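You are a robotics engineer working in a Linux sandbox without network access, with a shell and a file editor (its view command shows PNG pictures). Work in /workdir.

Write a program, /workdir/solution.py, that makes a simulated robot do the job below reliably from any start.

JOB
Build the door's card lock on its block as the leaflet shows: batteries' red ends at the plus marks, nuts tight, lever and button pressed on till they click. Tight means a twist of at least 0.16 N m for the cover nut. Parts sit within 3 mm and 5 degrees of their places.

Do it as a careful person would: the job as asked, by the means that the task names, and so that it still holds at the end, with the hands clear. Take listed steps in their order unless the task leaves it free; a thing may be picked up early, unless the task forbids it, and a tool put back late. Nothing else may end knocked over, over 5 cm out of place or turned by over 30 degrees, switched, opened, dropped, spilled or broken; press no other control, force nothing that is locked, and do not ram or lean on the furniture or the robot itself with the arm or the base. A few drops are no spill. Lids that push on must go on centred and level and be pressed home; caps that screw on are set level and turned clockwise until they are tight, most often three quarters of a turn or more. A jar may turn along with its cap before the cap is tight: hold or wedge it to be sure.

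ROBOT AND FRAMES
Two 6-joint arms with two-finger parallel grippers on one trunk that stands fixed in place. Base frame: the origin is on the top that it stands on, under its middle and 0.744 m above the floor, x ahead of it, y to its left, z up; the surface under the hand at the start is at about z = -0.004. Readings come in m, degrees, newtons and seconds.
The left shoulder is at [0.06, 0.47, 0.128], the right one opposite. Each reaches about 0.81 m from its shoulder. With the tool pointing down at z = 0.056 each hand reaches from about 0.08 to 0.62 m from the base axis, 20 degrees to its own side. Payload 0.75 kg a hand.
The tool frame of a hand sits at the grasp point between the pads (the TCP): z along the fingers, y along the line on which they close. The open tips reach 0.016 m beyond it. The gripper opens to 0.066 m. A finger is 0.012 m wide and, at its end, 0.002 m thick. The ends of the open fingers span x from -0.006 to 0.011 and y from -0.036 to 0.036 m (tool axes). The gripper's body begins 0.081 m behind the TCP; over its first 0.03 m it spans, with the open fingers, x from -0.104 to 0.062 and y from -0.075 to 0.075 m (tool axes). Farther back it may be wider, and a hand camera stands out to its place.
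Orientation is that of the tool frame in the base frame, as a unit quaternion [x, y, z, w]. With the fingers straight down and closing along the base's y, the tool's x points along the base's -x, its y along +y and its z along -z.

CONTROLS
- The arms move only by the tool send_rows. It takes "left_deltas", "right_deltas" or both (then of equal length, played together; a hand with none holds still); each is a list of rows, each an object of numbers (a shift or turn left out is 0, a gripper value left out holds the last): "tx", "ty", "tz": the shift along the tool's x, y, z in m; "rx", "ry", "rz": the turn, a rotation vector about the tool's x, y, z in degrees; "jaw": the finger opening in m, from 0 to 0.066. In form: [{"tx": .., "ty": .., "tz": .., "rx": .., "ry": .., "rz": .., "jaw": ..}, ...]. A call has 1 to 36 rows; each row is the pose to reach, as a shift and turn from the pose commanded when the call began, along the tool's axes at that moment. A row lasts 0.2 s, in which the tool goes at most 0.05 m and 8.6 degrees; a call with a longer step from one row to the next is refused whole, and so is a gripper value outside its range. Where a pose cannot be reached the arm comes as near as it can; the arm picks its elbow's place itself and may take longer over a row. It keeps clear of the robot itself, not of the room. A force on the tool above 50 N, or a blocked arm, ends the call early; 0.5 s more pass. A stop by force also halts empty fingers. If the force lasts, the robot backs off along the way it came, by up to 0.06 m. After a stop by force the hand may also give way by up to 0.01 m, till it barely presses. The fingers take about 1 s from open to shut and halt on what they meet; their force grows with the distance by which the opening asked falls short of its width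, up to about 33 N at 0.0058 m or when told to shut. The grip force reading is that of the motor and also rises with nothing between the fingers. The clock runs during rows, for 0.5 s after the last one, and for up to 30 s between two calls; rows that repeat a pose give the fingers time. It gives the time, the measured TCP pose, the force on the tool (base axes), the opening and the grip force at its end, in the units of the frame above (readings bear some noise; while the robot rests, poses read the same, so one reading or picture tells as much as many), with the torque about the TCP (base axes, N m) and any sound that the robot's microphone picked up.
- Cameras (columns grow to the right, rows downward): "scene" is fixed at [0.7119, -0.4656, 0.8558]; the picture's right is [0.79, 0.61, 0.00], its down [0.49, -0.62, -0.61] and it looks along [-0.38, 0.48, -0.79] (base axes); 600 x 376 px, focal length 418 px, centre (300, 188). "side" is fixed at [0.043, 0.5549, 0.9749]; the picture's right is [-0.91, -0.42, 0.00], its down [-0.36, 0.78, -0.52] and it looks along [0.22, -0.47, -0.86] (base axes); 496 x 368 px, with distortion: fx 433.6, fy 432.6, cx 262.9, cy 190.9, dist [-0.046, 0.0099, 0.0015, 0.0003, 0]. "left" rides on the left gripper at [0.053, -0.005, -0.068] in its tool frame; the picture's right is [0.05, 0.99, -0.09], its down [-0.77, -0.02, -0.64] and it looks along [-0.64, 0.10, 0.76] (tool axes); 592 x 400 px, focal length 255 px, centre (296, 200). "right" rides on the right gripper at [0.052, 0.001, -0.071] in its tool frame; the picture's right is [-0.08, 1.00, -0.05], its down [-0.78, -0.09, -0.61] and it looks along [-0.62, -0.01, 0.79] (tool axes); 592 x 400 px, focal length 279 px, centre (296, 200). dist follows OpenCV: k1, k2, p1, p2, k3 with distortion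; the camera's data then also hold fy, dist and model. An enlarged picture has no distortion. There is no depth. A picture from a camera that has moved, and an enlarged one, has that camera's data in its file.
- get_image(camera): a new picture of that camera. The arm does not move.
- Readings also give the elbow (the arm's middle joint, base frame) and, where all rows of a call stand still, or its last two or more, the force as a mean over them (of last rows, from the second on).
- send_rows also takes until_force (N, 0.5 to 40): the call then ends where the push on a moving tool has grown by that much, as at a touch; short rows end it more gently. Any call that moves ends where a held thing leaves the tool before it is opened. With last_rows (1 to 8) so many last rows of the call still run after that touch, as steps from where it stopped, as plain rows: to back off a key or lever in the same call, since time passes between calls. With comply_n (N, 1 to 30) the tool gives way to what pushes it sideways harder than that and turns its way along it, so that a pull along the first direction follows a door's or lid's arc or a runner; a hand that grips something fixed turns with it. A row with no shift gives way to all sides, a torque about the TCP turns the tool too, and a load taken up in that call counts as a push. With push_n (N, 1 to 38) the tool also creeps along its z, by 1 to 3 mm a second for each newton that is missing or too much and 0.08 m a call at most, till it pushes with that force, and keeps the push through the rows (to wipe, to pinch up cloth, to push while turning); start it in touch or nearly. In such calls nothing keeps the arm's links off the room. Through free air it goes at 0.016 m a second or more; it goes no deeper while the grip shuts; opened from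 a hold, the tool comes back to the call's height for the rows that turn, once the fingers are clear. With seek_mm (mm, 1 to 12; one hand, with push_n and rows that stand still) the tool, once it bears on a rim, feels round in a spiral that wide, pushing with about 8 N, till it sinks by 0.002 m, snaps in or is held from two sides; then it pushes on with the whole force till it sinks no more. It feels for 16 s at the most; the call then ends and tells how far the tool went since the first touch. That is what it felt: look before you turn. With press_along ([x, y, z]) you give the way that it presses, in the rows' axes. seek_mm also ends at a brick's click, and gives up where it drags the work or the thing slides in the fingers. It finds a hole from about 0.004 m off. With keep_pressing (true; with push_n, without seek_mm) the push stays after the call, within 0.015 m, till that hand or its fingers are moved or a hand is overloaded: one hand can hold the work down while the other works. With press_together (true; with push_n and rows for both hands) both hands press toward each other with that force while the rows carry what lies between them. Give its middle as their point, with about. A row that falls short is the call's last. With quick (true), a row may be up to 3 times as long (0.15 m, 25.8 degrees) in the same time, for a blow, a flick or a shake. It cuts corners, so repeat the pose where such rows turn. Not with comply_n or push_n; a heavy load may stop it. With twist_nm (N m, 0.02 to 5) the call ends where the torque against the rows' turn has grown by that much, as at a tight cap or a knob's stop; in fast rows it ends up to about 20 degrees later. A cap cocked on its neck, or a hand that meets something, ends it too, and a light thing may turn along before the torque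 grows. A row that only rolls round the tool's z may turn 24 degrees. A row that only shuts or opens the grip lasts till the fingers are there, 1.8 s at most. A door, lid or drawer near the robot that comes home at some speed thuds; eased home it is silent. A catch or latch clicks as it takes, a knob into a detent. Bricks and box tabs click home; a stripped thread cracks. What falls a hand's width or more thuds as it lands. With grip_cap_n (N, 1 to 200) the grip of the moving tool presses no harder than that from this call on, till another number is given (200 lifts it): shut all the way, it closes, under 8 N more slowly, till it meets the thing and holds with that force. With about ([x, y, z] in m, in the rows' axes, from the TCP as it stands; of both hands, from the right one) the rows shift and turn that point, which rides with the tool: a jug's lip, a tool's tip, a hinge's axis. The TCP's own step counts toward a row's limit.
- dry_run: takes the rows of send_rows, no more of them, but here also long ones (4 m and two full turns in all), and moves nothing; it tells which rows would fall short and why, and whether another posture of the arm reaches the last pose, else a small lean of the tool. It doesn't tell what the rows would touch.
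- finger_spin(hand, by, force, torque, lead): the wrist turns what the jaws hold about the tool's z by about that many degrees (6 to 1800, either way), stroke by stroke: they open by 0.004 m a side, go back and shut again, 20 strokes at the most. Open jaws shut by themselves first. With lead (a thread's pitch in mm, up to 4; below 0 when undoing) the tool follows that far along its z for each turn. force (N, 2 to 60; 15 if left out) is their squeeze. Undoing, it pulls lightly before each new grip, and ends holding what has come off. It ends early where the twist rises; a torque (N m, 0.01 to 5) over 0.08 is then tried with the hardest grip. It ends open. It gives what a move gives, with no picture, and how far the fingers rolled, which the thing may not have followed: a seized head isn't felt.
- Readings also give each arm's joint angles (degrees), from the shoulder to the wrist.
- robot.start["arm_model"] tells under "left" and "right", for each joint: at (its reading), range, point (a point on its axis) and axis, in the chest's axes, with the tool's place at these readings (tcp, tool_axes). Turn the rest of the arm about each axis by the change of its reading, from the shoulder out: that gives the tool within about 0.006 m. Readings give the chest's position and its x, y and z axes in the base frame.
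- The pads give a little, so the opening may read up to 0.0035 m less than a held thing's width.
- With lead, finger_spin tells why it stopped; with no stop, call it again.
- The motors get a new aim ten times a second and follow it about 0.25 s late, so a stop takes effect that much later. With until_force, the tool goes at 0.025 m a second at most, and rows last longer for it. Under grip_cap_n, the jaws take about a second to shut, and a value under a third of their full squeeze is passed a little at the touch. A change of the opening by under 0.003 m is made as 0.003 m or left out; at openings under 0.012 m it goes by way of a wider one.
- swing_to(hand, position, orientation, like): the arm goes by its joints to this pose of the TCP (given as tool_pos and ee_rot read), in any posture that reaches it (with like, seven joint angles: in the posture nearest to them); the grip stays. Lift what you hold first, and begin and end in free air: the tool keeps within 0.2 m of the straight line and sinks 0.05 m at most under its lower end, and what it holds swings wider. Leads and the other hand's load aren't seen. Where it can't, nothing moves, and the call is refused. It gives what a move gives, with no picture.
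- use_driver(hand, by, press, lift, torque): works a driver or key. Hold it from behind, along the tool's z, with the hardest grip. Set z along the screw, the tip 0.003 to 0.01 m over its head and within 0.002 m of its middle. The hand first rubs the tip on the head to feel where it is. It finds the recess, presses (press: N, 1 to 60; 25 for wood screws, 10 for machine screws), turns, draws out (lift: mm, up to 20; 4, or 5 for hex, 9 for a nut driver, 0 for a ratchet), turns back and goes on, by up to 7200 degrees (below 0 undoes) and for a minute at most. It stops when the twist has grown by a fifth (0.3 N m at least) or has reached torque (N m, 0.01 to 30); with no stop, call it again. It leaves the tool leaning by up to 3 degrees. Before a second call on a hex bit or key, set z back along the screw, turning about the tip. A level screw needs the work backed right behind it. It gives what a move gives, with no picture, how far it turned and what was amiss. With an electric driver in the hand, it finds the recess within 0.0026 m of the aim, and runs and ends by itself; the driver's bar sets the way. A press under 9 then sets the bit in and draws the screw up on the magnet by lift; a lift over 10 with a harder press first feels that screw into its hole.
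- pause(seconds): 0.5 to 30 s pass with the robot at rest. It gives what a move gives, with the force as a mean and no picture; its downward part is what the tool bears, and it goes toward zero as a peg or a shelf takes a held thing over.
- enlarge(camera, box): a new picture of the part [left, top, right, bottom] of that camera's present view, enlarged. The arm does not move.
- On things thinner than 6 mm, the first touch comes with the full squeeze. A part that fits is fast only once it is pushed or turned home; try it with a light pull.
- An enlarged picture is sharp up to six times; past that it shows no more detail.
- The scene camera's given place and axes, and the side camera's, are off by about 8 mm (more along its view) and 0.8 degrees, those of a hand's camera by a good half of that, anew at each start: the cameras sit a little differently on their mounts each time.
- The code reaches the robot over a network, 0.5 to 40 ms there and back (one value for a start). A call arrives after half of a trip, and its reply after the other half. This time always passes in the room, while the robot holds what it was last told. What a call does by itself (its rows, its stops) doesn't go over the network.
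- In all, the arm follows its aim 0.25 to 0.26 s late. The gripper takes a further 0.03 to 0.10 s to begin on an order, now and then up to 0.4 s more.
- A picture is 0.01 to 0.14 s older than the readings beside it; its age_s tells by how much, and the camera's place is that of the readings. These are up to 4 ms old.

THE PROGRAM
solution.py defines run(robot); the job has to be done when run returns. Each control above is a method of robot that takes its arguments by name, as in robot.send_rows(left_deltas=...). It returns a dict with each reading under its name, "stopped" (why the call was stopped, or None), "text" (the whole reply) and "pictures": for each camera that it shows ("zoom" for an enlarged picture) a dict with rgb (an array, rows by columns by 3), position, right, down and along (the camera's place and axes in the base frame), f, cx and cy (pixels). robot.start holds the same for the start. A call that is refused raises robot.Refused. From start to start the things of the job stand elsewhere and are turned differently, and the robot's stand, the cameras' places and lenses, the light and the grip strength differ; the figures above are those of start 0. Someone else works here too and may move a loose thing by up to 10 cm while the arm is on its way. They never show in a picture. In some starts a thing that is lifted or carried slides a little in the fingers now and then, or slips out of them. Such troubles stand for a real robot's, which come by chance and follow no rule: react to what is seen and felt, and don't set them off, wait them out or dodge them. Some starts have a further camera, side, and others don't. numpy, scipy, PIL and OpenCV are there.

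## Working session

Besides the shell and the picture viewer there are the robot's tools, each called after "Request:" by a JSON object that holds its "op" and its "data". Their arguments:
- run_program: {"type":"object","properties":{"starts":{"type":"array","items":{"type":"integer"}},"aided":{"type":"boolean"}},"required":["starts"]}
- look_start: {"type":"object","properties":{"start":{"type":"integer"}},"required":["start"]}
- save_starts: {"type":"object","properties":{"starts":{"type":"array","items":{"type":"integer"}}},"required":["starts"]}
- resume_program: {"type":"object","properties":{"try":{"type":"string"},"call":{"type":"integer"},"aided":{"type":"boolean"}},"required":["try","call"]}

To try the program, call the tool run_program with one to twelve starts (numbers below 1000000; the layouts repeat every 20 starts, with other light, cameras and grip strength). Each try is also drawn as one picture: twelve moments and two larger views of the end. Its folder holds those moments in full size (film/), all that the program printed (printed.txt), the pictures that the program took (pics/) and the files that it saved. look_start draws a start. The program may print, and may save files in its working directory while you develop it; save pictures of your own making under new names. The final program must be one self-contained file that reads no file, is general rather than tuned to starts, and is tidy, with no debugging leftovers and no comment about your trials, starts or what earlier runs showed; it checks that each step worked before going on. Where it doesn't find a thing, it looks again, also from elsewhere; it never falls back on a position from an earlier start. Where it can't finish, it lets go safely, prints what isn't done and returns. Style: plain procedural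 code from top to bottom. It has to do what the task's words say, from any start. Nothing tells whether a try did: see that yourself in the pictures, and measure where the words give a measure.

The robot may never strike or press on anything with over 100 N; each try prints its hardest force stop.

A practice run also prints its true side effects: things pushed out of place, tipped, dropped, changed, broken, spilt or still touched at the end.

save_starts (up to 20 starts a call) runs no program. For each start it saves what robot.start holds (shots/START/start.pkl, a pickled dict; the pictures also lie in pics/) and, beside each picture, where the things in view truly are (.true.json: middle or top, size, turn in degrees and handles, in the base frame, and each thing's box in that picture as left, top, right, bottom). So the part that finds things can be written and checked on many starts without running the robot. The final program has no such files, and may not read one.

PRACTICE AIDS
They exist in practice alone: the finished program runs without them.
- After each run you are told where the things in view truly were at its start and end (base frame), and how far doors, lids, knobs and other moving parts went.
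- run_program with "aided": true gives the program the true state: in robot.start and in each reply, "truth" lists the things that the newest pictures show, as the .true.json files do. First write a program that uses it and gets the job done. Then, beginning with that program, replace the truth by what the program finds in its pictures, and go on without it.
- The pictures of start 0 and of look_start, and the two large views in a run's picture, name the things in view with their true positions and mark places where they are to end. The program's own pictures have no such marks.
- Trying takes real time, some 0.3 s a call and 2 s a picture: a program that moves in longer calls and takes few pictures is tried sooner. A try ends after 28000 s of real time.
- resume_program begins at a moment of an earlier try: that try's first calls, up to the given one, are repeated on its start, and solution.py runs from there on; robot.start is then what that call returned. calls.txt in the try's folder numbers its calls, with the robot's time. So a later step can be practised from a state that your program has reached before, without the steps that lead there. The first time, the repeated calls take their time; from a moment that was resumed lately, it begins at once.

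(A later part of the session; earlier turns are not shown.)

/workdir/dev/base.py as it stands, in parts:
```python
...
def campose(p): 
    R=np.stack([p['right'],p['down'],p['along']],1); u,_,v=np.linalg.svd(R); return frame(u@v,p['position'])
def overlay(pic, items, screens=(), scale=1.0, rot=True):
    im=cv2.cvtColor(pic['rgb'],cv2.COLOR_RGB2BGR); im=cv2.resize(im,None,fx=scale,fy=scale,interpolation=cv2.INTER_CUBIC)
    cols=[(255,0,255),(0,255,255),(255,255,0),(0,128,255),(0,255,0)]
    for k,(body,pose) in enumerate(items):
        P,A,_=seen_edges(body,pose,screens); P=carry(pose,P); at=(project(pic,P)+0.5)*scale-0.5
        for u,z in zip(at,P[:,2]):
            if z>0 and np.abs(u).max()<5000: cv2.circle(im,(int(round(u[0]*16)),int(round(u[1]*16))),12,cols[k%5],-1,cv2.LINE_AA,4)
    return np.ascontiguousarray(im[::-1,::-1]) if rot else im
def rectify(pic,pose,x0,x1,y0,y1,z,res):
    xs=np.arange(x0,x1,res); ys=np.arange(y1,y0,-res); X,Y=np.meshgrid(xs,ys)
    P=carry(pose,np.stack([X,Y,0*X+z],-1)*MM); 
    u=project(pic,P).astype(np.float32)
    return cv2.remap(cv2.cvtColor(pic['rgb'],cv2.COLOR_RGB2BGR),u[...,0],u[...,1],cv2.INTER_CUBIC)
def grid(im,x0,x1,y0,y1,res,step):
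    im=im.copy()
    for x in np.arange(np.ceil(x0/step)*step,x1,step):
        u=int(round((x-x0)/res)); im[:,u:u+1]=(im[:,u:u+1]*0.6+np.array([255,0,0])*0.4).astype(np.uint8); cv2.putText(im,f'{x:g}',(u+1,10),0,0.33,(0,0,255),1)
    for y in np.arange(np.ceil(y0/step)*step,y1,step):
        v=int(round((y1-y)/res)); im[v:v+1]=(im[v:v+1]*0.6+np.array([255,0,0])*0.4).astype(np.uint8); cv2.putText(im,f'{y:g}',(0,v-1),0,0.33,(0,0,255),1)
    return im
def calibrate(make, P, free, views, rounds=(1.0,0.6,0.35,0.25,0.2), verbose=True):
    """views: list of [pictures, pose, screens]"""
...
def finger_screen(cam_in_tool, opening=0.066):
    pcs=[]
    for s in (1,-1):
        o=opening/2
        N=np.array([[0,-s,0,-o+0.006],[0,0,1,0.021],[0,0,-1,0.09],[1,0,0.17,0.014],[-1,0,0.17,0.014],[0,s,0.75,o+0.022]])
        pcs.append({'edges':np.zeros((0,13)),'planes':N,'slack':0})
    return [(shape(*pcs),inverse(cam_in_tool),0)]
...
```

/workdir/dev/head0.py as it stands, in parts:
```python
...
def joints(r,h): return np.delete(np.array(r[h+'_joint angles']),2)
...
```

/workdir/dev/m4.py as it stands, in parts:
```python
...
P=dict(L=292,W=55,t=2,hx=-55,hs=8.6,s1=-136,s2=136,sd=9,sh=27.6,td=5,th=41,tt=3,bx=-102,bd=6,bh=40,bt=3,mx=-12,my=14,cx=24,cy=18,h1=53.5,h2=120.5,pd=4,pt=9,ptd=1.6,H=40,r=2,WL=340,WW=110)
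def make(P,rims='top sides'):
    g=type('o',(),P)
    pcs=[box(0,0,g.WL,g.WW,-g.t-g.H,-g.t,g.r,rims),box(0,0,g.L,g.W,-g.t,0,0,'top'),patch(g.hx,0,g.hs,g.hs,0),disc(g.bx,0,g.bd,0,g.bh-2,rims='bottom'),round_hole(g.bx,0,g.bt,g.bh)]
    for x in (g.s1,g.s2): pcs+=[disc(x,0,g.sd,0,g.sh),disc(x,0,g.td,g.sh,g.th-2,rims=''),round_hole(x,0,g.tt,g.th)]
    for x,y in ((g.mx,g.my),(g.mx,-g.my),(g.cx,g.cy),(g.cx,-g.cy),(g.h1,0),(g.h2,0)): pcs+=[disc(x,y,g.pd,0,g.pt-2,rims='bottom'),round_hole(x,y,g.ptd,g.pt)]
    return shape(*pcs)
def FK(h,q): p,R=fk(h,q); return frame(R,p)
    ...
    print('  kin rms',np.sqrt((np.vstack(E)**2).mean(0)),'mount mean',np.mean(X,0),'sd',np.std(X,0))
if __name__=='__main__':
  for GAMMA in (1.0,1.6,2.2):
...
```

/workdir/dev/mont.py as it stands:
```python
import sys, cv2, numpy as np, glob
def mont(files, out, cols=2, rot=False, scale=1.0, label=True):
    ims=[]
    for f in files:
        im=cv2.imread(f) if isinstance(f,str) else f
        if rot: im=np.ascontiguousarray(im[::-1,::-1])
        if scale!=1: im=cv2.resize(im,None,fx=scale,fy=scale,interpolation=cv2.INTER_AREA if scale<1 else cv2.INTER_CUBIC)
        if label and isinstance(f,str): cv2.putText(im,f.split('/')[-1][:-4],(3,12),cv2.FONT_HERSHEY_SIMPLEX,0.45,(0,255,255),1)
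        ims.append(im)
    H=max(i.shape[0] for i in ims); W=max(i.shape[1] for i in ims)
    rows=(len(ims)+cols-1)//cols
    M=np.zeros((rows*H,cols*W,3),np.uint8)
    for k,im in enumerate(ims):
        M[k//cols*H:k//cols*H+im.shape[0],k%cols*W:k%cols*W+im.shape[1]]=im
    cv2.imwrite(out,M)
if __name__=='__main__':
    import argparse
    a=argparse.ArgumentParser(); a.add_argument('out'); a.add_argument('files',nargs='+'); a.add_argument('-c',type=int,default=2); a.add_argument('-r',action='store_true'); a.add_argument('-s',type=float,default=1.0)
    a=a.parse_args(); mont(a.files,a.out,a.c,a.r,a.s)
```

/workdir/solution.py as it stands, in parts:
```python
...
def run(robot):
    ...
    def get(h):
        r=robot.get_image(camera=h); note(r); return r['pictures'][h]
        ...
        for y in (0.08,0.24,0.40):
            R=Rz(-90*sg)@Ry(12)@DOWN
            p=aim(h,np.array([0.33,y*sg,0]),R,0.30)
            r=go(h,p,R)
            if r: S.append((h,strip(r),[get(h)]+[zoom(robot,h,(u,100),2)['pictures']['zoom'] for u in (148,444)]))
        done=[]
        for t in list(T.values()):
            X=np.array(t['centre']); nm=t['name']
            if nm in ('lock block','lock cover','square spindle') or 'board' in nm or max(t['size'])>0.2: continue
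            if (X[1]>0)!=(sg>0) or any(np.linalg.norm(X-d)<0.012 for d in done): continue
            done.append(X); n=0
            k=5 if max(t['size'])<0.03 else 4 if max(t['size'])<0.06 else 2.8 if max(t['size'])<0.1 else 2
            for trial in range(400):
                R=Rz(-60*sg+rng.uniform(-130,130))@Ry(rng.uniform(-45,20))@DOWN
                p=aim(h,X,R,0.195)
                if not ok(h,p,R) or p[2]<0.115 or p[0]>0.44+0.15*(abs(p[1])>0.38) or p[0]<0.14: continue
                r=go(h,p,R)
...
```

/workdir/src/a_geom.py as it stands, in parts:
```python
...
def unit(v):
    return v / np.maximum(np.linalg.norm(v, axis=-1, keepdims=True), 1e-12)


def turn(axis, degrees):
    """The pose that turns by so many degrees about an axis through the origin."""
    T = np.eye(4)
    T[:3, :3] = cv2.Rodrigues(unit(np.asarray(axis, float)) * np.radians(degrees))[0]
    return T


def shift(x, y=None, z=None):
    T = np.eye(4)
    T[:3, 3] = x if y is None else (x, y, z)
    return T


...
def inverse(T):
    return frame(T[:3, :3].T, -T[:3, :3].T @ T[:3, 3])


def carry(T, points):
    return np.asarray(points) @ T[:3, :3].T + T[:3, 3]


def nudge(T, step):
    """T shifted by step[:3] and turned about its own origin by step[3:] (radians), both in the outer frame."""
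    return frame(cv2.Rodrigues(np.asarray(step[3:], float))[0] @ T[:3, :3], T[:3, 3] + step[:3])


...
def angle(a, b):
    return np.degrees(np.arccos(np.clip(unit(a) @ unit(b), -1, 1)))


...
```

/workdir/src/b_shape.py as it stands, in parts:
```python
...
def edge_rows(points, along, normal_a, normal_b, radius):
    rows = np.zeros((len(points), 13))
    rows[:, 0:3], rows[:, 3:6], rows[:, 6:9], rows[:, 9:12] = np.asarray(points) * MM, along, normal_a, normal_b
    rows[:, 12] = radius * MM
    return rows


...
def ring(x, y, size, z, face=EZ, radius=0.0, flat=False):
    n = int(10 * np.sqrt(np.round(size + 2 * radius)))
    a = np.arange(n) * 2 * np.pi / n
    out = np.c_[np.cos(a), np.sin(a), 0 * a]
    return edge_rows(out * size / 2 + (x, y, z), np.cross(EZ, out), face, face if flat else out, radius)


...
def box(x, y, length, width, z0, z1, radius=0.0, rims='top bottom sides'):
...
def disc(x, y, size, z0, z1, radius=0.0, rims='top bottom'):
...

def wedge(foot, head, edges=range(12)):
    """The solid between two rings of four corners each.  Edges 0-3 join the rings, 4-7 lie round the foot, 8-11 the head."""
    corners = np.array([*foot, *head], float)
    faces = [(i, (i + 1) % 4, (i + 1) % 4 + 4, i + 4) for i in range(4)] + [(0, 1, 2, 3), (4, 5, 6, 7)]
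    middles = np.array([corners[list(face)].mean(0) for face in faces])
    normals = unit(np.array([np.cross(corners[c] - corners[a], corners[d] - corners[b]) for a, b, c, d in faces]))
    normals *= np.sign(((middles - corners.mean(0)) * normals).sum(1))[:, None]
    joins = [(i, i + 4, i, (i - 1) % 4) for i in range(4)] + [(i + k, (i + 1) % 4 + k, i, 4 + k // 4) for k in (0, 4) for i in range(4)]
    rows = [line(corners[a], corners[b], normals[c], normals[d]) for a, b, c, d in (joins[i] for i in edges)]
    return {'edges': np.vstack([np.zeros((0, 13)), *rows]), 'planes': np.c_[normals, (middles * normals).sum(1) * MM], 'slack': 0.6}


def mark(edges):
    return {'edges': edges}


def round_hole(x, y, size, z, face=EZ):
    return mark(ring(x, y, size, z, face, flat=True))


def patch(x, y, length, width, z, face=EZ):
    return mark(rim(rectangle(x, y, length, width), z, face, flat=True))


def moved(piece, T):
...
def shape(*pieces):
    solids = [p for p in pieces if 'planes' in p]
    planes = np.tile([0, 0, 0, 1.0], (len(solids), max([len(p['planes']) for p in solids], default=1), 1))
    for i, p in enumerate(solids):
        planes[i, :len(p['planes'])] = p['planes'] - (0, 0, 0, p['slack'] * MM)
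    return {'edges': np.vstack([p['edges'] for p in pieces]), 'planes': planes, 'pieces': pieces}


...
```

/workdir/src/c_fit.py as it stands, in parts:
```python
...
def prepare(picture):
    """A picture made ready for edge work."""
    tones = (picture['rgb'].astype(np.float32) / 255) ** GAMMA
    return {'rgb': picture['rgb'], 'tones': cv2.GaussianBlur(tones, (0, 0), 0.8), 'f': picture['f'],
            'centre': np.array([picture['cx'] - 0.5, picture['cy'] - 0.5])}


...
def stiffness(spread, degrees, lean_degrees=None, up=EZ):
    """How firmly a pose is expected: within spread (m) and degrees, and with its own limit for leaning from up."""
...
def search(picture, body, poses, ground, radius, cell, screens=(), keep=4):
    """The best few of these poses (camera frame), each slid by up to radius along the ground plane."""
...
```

View /workdir/v/a.png

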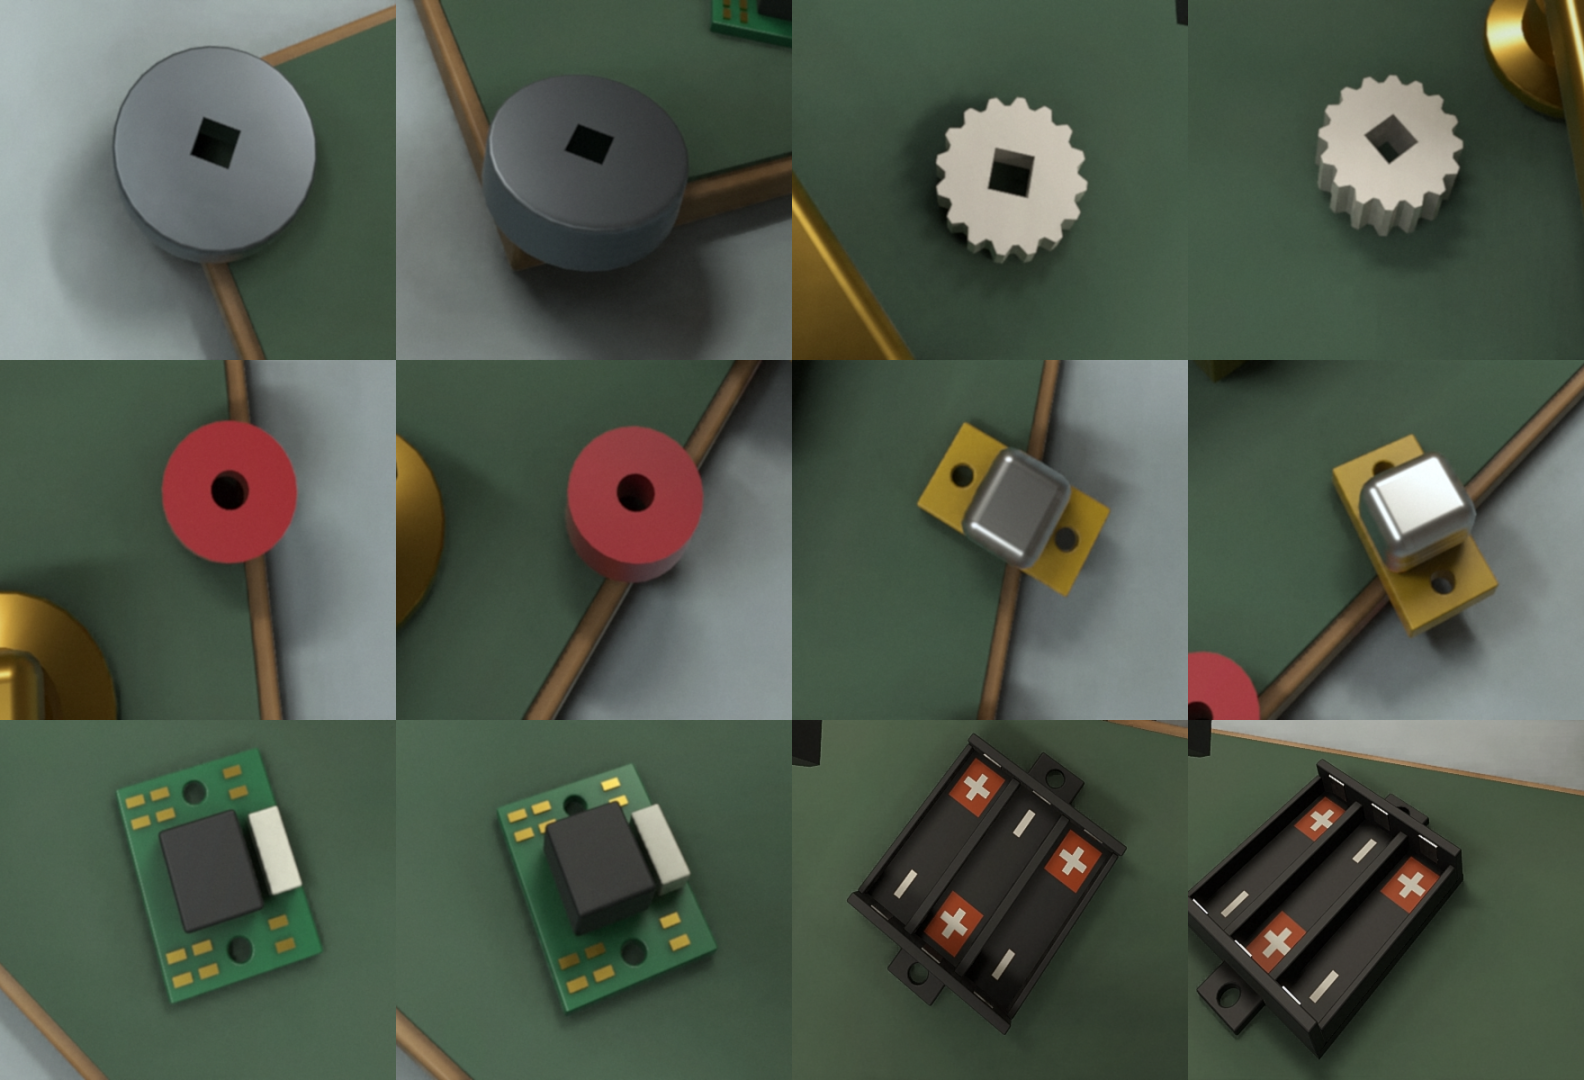

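```bash
cd /workdir && cat > dev/t.py <<'E'
exec(open('/workdir/dev/base.py').read())
A=[]
for st in (2,8,13,6,0,19):
    A+=pickle.load(open(f'runs/013_start{st}/parts.pkl','rb'))[2]
def obl(v): return angle(campose(v[4][0])[:3,3]-np.array(v[1]['centre']),EZ)
ims=[]
def add(L,idx): 
    for i in idx: ims.append(cv2.cvtColor(L[i][4][1]['rgb'],cv2.COLOR_RGB2BGR)[:,76:-76])
S=lambda nm,f=lambda t:True: sorted([v for v in A if v[0]==nm and f(v[1].get('tilt',0))],key=obl)
add(S('lock battery'),(0,-1)); add(S('cover nut',lambda t:t<5),(-1,)); add(S('cover nut',lambda t:t>5),(0,1,-1)); add(S('bolt button',lambda t:t<5),(-1,)); add(S('bolt button',lambda t:t>5),(0,-1)); add(S('lock lever'),(0,-2,-1))
mont(ims,'v/a.png',4,rot=True,scale=0.9)
for nm in ('lock lever','lock battery','cover nut','bolt button'): print([ {k:v for k,v in a[1].items() if k!='box'} for a in A if a[0]==nm][0])
E
python3 dev/t.py
```

```text
{'name': 'lock lever', 'centre': [0.19, 0.175, 0.016], 'size': [0.042, 0.121, 0.036], 'yaw': 31.0, 'tilt': 16, 'foot_top_z': [-0.017, 0.05]}
{'name': 'lock battery', 'centre': [0.224, -0.371, 0.011], 'size': [0.05, 0.014, 0.014], 'yaw': -169.0, 'tilt': 0, 'foot_top_z': [0.004, 0.018]}
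{'name': 'cover nut', 'centre': [0.288, -0.302, 0.012], 'size': [0.02, 0.02, 0.017], 'yaw': 133.0, 'tilt': 0, 'foot_top_z': [0.004, 0.021]}
{'name': 'bolt button', 'centre': [0.373, -0.39, 0.015], 'size': [0.026, 0.026, 0.023], 'yaw': 91.0, 'tilt': 0, 'foot_top_z': [0.004, 0.027]}
```

View /workdir/v/a.png

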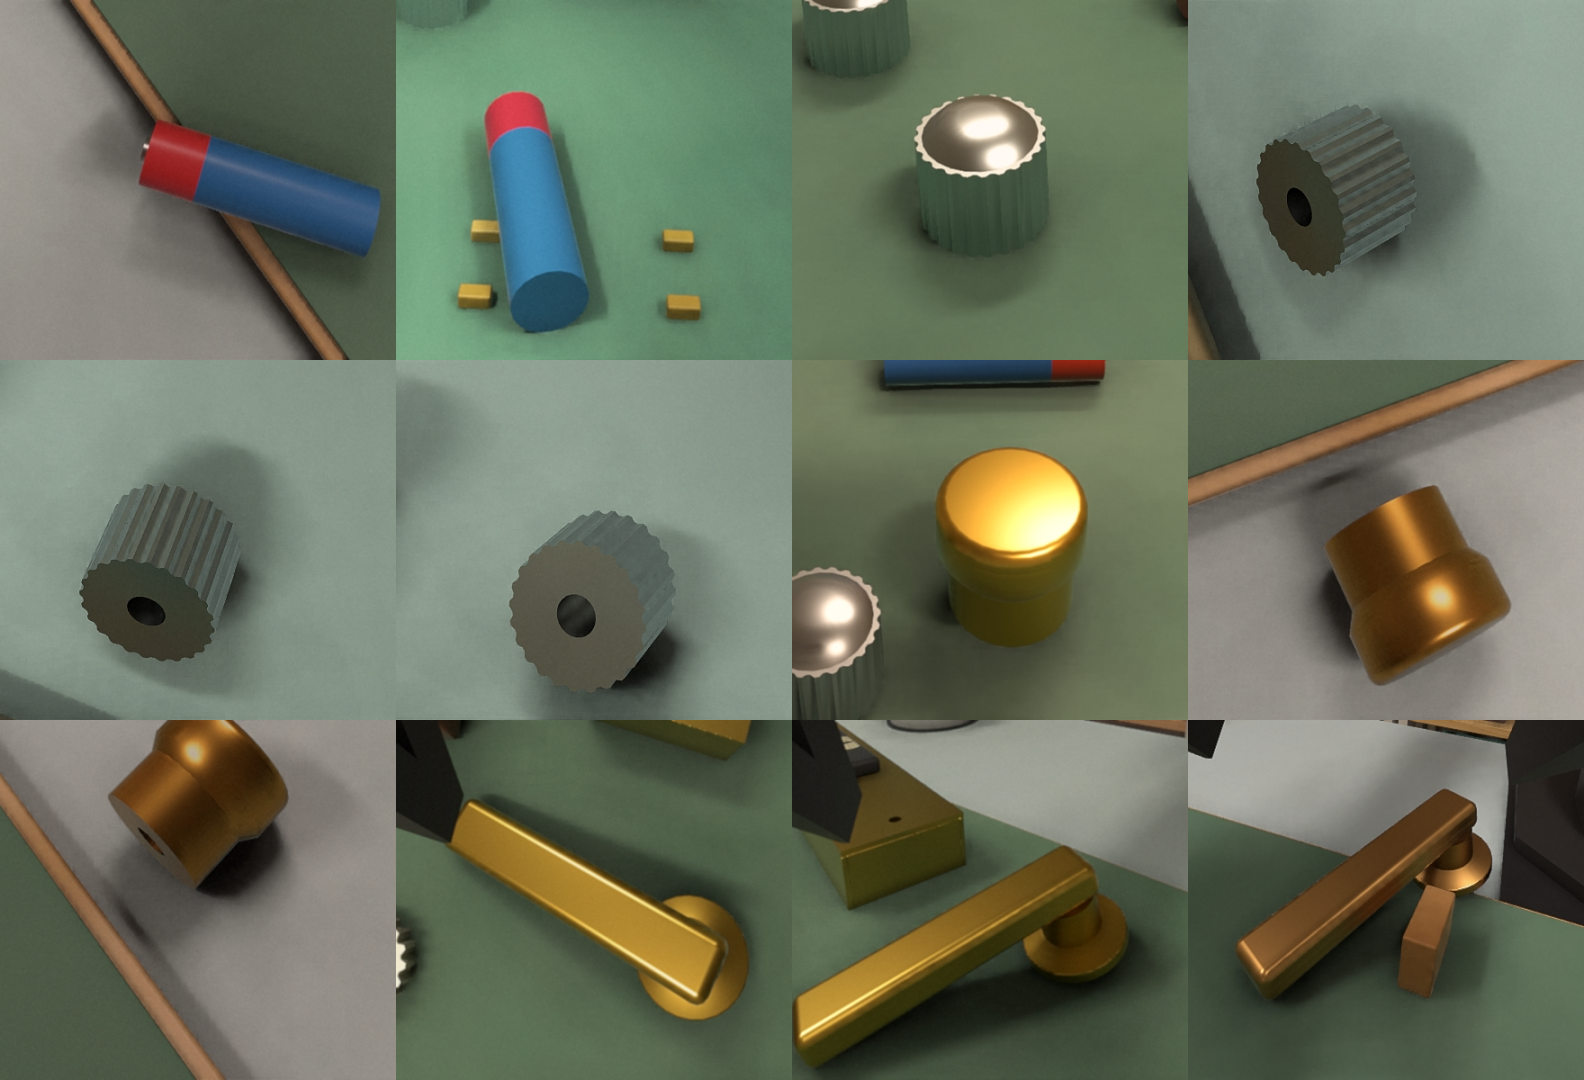

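```bash
cd /workdir && cat > dev/k3.py <<'E'
exec(open('/workdir/dev/m4.py').read().split("if __name__")[0])
P.update(sh=26,th=39,bh=38,bt=3.6,H=44,r=1.5,hs=8.7); b=make(P,'top sides')
N=[[[prepare(p) for p in v[0]]]+v[1:] for v in views if v[8]>0.45]
for v in N: v[7]=shift(0,0,0.004)@v[7]; v[1]=fit(v[0],b,v[1],v[2],reach=2*MM)[0]
cal={}; out=[]
for st in (2,8,13,6):
    D=[(v[4],joints(v[5],v[4]),mounts[st,v[4]],v[1]) for v in N if v[3][0]==st]; B0=[v for v in N if v[3][0]==st][0][7]
    def res(x):
        B=nudge(B0,np.r_[x[24:27]*MM,0,0,np.radians(x[27])]); out=[]
        for h,q,m,X in D:
            y=x[:12] if h=='left' else x[12:24]
            C=FK(h,q+y[:6])@m@nudge(np.eye(4),np.r_[y[6:9]*MM,np.radians(y[9:12])]); g=gap(B,C@X); out.append(np.r_[g[:3]/MM,np.degrees(g[3:])*3])
        w=np.r_[np.ones(6)/2,np.ones(3)/.3,np.ones(3)/.1]
        return np.r_[np.ravel(out),x[:12]*w,x[12:24]*w,x[24:27]/0.3,x[27]/0.3]
    x=least_squares(res,np.zeros(28),loss='soft_l1',f_scale=2).x; print(st,x[:6],x[12:18],x[24:])
    for h,y in (('left',x[:12]),('right',x[12:24])): cal[st,h]=(y[:6],mounts[st,h]@nudge(np.eye(4),np.r_[y[6:9]*MM,np.radians(y[9:12])]))
    V=pickle.load(open(f'runs/013_start{st}/parts.pkl','rb'))[2]+[v for v in pickle.load(open(f'runs/011_start{st}/cal.pkl','rb'))[3] if 'block' not in v[0]]
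    for nm,t,h,r,ps in V:
        out.append(dict(name=t['name'],t=t,st=st,h=h,pics=ps,mount=cal[st,h][1],C=FK(h,joints(r,h)+cal[st,h][0])@cal[st,h][1],spot=nm))
pickle.dump(cal,open('dev/cal.pkl','wb')); pickle.dump(out,open('dev/partviews.pkl','wb'))
E
python3 dev/k3.py; cat > dev/t.py <<'E'
exec(open('/workdir/dev/base.py').read())
A=pickle.load(open('dev/partviews.pkl','rb'))
def tp(t): return shift(*t['centre'][:2],t['foot_top_z'][0])@turn(EZ,t['yaw'])
def obl(v): return angle(v['C'][:3,3]-np.array(v['t']['centre']),EZ)
def S(nm): return sorted([v for v in A if v['name']==nm and v['t']['tilt']<1],key=obl)
def rect(v,box,z,res,step,k=1,G=np.eye(4)): return grid(rectify(prepare(v['pics'][k]),inverse(v['C'])@tp(v['t'])@G,*box,z,res),*box,res,step)
ims=[rect(S('reader circuit')[0],(-26,26,-26,26),3,0.1,5),rect(S('battery holder')[0],(-42,42,-42,42),2,0.16,5),rect(S('lock lever')[0],(-65,65,-65,65),36,0.25,10)]
C=[v for v in S('lock cover')]
for sp in ('lock cover-0.11','lock cover0','lock cover0.11'):
    x=float(sp[10:])*1000; ims.append(rect([v for v in C if v['spot']==sp][0],(x-52,x+52,-52,52),28,0.2,10))
mont(ims,'v/a.png',3)
E
python3 dev/t.py
```

```text
2 [-0.43 -0.14  0.06  1.09  0.2   0.63] [ 0.3   0.58 -0.85 -1.64  1.77 -4.26] [-0.36 -0.56  0.04  0.36]
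8 [-0.02  0.45 -0.85 -0.67  1.56  1.59] [-1.9  -0.78  0.54  5.14  0.25  2.32] [-0.09  0.57  0.05  0.2 ]
13 [-0.45  0.04  0.22  0.04  0.68  1.46] [-0.53 -0.52  0.55  2.85 -1.33 -1.29] [0.25 1.92 0.17 0.79]
6 [ 0.76 -0.37  0.6  -0.94 -2.4  -1.07] [-0.14 -0.81  0.93  1.66 -2.36  5.54] [ 3.04  0.17  0.22 -0.12]
```

View /workdir/v/a.png

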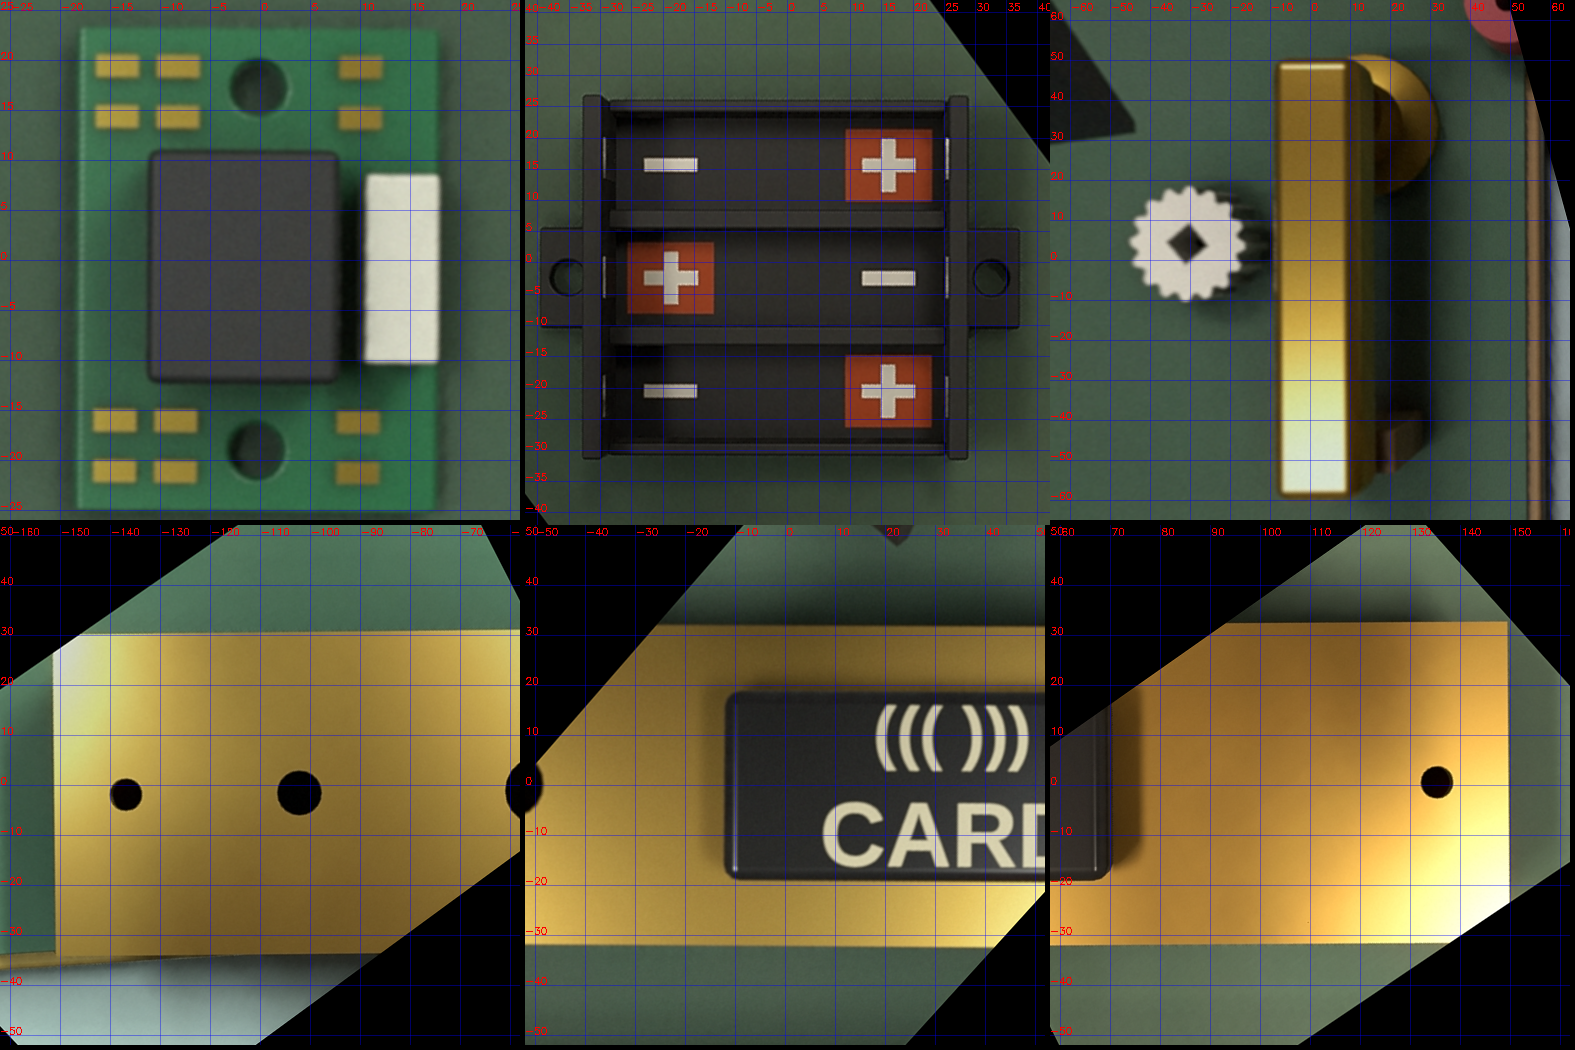

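```bash
cd /workdir && python3 - <<'E'
s=open('src/b_shape.py').read()
s=s.replace('''def wedge(''','''def toothed(size, root, teeth, tip_share, foot_share, z):
    """The top edge of a wheel with flat-topped teeth, one of them on the x axis."""
    a = (np.arange(teeth)[:, None] + np.array([-foot_share, -tip_share, tip_share, foot_share]) / 2) * 2 * np.pi / teeth
    corners = (np.stack([np.cos(a), np.sin(a)], -1) * np.array([root, size, size, root])[:, None] / 2).reshape(-1, 2)
    ends = np.roll(corners, -1, 0)
    along = unit(np.c_[ends - corners, np.zeros(len(ends))])
    return mark(edge_rows(np.c_[(corners + ends) / 2, np.full(len(ends), z)], along, EZ, EZ, 0))


def wedge(''')
open('src/b_shape.py','w').write(s)
E
cat > dev/p1.py <<'E'
exec(open('/workdir/dev/base.py').read())
A=pickle.load(open('dev/partviews.pkl','rb'))
def tp(t): return shift(*t['centre'])@turn(EZ,t['yaw'])
G=lambda P:type('o',(),P)
def cassette(P):
    g=G(P); return shape(disc(0,0,g.D,0,g.H,g.r),patch(0,0,g.s,g.s,g.H))
def wheel(P):
    g=G(P); return shape(disc(0,0,g.D-1,0,g.H,rims=''),moved(toothed(g.D,g.R,18,g.a/5,g.b/5,g.H),turn(EZ,g.ph*4)),patch(0,0,g.s,g.s,g.H))
def bush(P):
    g=G(P); return shape(disc(0,0,g.D,0,g.H),round_hole(0,0,g.s,g.H))
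def motor(P):
    g=G(P); return shape(box(0,0,g.L,g.W,0,g.t),box(0,0,g.l,g.w,g.t,g.H,g.r,'top sides'),round_hole(0,g.y,g.s,g.t),round_hole(0,-g.y,g.s,g.t))
def circuit(P):
    g=G(P); return shape(box(0,0,g.L,g.W,0,g.t,0,'top'),box(g.x,0,g.l,g.w,g.t,g.H,g.r),box(g.cx,0,g.cl,g.cw,g.t,g.ch),round_hole(0,g.y,g.s,g.t),round_hole(0,-g.y,g.s,g.t),
        *[patch(x,y*s,g.pl,g.pw,g.pz) for x in (g.x1,g.x2,g.x3) for y in (g.y1,g.y2) for s in (1,-1)])
def holder(P):
    g=G(P); pcs=[box(0,0,2*g.ex,g.W,0,g.f,0,'bottom')]
    for s in (1,-1):
        pcs+=[box(s*g.ex,0,g.et,g.W,0,g.H),box(0,s*g.sy,2*g.ex-g.et,g.st,0,g.sh,0,'top'),box(0,s*g.dy,2*g.ex-g.et,g.dt,0,g.dh,0,'top'),box(s*(g.TL/2-4.5),0,9,g.tw,0,g.tt,0,'top'),round_hole(s*g.hx,0,g.s,g.tt)]
    for y,s in ((g.p,1),(0,-1),(-g.p,1)):
        pcs+=[patch(s*g.mx,y,g.rl,g.rw,g.f),patch(-s*g.mx,y,g.ml,g.mw,g.f)]
    return shape(*pcs)
def battery(P):
    g=G(P); T=turn(EY,90)
    return shape(*[moved(p,T) for p in (disc(0,0,g.D,-g.L/2,g.L/2),mark(edge_rows(*(lambda e:(e[:,:3]/MM,e[:,3:6],e[:,9:12],e[:,9:12],0))(ring(0,0,g.D,g.x)))))])
def nut(P):
    g=G(P); return shape(disc(0,0,g.D,0,g.h,rims='bottom'),toothed(g.D2,g.R,24,g.a/5,g.b/5,g.h),round_hole(0,0,g.d,g.h))
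def button(P):
    g=G(P); return shape(disc(0,0,g.d,0,g.h,rims='bottom'),disc(0,0,g.D,g.h2,g.H,g.r))
def lever(P):
    g=G(P); return shape(disc(0,0,g.D,0,g.t),disc(0,0,g.n,g.t2,g.z,rims='bottom'),round_hole(0,0,g.d2,g.t2),box(0,(g.y1+g.y0)/2,g.w,g.y1-g.y0,g.z,g.H,g.r))
def cover(P):
    g=G(P); return shape(box(0,0,g.L,g.W,0,g.h),box(g.x,0,g.l,g.w,g.h,g.H,g.r),round_hole(-g.sx,0,g.s1,g.h),round_hole(g.sx,0,g.s1,g.h),round_hole(g.bx,0,g.s2,g.h),round_hole(g.hx,0,g.s3,g.h))
def spindle(P):
    g=G(P); return shape(box(0,0,g.s,g.s,g.z,g.H,g.r,'top sides'))
M={'spring cassette':(cassette,dict(D=44,H=12,r=0.8,s=8.8),'D',(0,0,6)),
'clutch wheel':(wheel,dict(D=31,R=28.4,H=12,a=1.3,b=3,ph=0,s=8.8),'D H',(0,0,6)),
'bolt bush':(bush,dict(D=24,H=13,s=6.6),'D',(0,0,6.5)),
'lock motor':(motor,dict(L=22,W=40,t=4,l=20,w=18,H=21,r=3,y=14,s=5.2),'y',(0,0,10.5)),
'reader circuit':(circuit,dict(L=36,W=48,t=3,x=-1,l=17.6,w=21,H=17,r=0.6,cx=14,cl=7,cw=18,ch=9,y=18,s=5.6,pl=4.4,pw=2.4,pz=3,x1=-14,x2=-8,x3=10,y1=15.2,y2=20.2),'y',(0,0,8.5)),
'battery holder':(holder,dict(ex=27.5,et=3,W=54,H=15,f=2.5,sy=26,st=2,sh=11,dy=9,dt=2.6,dh=9,TL=76,tw=16,tt=3,hx=33.5,s=5.6,p=18,mx=17.3,rl=13.6,rw=11.4,ml=8.6,mw=2.2),'hx',(0,0,7.5)),
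'lock battery':(battery,dict(D=14,L=49,x=13),'D',(0,0,0)),
'cover nut':(nut,dict(D=19.6,D2=20,R=18.6,h=14,a=1.3,b=3.2,d=17.5),'D2',(0,0,8.5)),
'bolt button':(button,dict(d=22,h=11,D=26,h2=10,H=22.5,r=2.5),'D',(0,0,11.5)),
'lock lever':(lever,dict(D=42,t=3,t2=7,d2=30,n=19,z=22,H=36,w=18,y0=-100,y1=9,r=2.5),'D',(0,-39.5,18)),
'lock cover':(cover,dict(L=300,W=63,h=28,H=42,x=28,l=74,w=36,r=3,sx=136,s1=6.4,bx=-102,s2=8.8,hx=-55,s3=13),'sx',(0,0,21)),
'square spindle':(spindle,dict(s=8,z=24,H=68,r=0.5),'s z H r',(0,0,34))}
def views_of(nm,P):
    make,_,fixed,c=M[nm]; body=make(P); out=[]
    for v in A:
        t=v['t']
        if v['name']!=nm or (t['tilt']>1 and nm not in('lock battery','lock lever')) or t['tilt']>30 or t['tilt']==23: continue
        pp=[prepare(p) for p in v['pics']]; scr=finger_screen(v['mount']); back=inverse(v['C'])
        X=back@tp(t)@(turn(EX,t['tilt']) if nm=='lock lever' else np.eye(4))@shift(-np.array(c)*MM); up=back[:3,2]
        yaws={'cover nut':(0,4,8,12),'clutch wheel':(0,)}.get(nm,(0,)); best=None
        for sc,Y in search(pp[1],body,[X@turn(EZ,a) for a in yaws],back@shift(*t['centre']),0.006,0.5*MM,scr,4):
            o=fit(pp,body,Y,scr,reach=1.5*MM,prior=stiffness(0.004,5,1,up))
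            if best is None or o[1]>best[1]: best=o
        if best: out.append([pp,best[0],scr,v,best[1]])
    return out
if __name__=='__main__':
    res=pickle.load(open('dev/partP.pkl','rb')) if glob.glob('dev/partP.pkl') else {}; ims=[]
    for nm in [n for n in M if len(sys.argv)<2 or any(a in n for a in sys.argv[1:])]:
        make,P,fixed,c=M[nm]; V=views_of(nm,P); print(nm,len(V),np.round(np.percentile([v[4] for v in V],[0,50,100]),2))
        Q=calibrate(make,P,[k for k in P if k not in fixed.split()],V,(1.2,0.8,0.6,0.4,0.3,0.2,0.15,0.12)); res[nm]=Q
        sc=[]
        for v in V:
            cc=carry(v[1],np.array(c)*MM); tt=carry(inverse(v[3]['C']),v[3]['t']['centre']); sc.append((np.linalg.norm(tt)/np.linalg.norm(cc),angle(v[1][:3,2],v[3]['C'][2,:3])))
        sc=np.array(sc); print('   scale',np.median(sc[:,0]).round(4),(sc[:,0].std()/np.sqrt(len(sc))).round(4),'tilt err',np.percentile(sc[:,1],[50,90]))
        v=sorted(V,key=lambda v:angle(inverse(v[1])[:3,3],EZ))[-2]; ims.append(overlay(v[0][1],[(make(Q),v[1])],v[2])[:,76:-76])
    pickle.dump(res,open('dev/partP.pkl','wb')); mont(ims,'v/a.png',4,scale=0.9)
E
time python3 dev/p1.py
```

```text
spring cassette 16 [0.55 0.63 0.83]
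share [0.55 0.64 0.66 0.81] 16 H=12.33(0.15) r=0.28(0.21) s=8.92(0.04)
   scale 0.9758 0.0021 tilt err [1.37 3.38]
clutch wheel 16 [0.34 0.36 0.42]
share [0.39 0.41 0.43 0.48] 16 R=27.22(0.12) a=0.53(1.16) b=5.46(1.63) ph=0.07(0.13) s=8.38(0.04)
   scale 1.0362 0.0024 tilt err [1.61 3.02]
bolt bush 16 [0.68 0.81 0.88]
share [0.74 0.85 0.87 0.95] 16 H=13.12(0.14) s=6.85(0.03)
   scale 0.9998 0.0013 tilt err [0.2  0.48]
lock motor 12 [0.38 0.49 0.62]
share [0.61 0.69 0.72 0.8 ] 12 L=21.62(0.07) W=39.52(0.09) t=5.68(0.10) l=20.61(0.14) w=18.31(0.12) H=20.37(0.19) r=2.45(0.26) s=5.59(0.04)
   scale 1.0094 0.0017 tilt err [0.93 3.29]
reader circuit 16 [0.41 0.5  0.63]
share [0.73 0.76 0.79 0.88] 16 L=35.24(0.08) W=47.59(0.08) t=2.84(0.98) x=-1.97(0.03) l=17.93(0.07) w=21.96(0.08) H=15.83(0.98) r=1.02(0.13) cx=13.53(0.04) cl=6.74(0.04) cw=17.75(0.05) ch=9.75(0.98) s=5.86(0.04) pl=4.10(0.02) pw=2.11(0.02) pz=3.90(0.98) x1=-13.93(0.04) x2=-7.96(0.03) x3=9.99(0.03) y1=14.96(0.03) y2=19.94(0.03)
   scale 1.0098 0.0018 tilt err [0.31 0.54]
battery holder 12 [0.45 0.48 0.63]
share [0.63 0.66 0.68 0.72] 12 ex=27.29(0.05) et=2.64(0.04) W=54.16(0.11) H=15.40(0.14) f=3.79(0.12) sy=26.19(0.05) st=1.67(0.04) sh=10.37(0.13) dy=8.88(0.03) dt=2.45(0.04) dh=10.11(0.13) TL=75.58(0.13) tw=15.33(0.11) tt=3.39(0.14) s=6.01(0.08) p=17.78(0.04) mx=17.16(0.03) rl=13.52(0.05) rw=11.17(0.06) ml=8.37(0.08) mw=2.19(0.05)
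   scale 1.002 0.0031 tilt err [0.41 0.53]
lock battery 22 [0.55 0.68 0.73]
share [0.68 0.75 0.78 0.84] 22 L=48.74(0.11) x=12.53(0.04)
   scale 1.0023 0.0012 tilt err [ 5.11 11.56]
cover nut 32 [0.36 0.58 0.71]
share [0.13 0.18 0.22 0.36] 32 D=13.48(0.32) R=13.04(0.34) h=9.85(0.27) a=36.21(0.73) b=-1.12(1.96) d=12.88(0.31)
   scale 1.223 0.0145 tilt err [ 8.2  13.18]
bolt button 12 [0.34 0.42 0.57]
share [0.49 0.58 0.63 0.77] 12 d=22.09(0.28) h=11.48(2.00) h2=14.20(1.32) H=21.94(0.69) r=-0.42(1.16)
   scale 0.9866 0.0029 tilt err [2.18 5.51]
lock lever 16 [0.21 0.26 0.39]
share [0.22 0.28 0.35 0.44] 16 t=4.01(0.19) t2=7.53(0.29) d2=29.08(0.37) n=19.76(0.20) z=23.48(2.00) H=34.49(0.64) w=17.24(0.27) y0=-98.97(0.68) y1=8.28(0.51) r=-1.60(0.85)
   scale 1.0035 0.0047 tilt err [14.94 17.28]
lock cover 36 [0.28 0.65 0.89]
share [0.53 0.72 0.77 0.95] 36 L=300.16(0.08) W=62.98(0.08) h=30.24(0.29) H=41.14(0.37) x=26.89(0.12) l=75.96(0.24) w=35.73(0.09) r=2.67(0.26) s1=6.36(0.04) bx=-102.04(0.06) s2=8.74(0.05) hx=-55.20(0.10) s3=13.26(0.05)
   scale 1.005 0.0009 tilt err [0.3  0.73]
square spindle 12 [0.54 0.69 0.76]Traceback (most recent call last):
  File "/workdir/dev/p1.py", line 65, in <module>
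    Q=calibrate(make,P,[k for k in P if k not in fixed.split()],V,(1.2,0.8,0.6,0.4,0.3,0.2,0.15,0.12)); res[nm]=Q
  File "<string>", line 44, in calibrate
    raise ValueError('need at least one array to stack')
ValueError: need at least one array to stack

real	0m29.235s
user	0m29.048s
sys	0m0.476s
```

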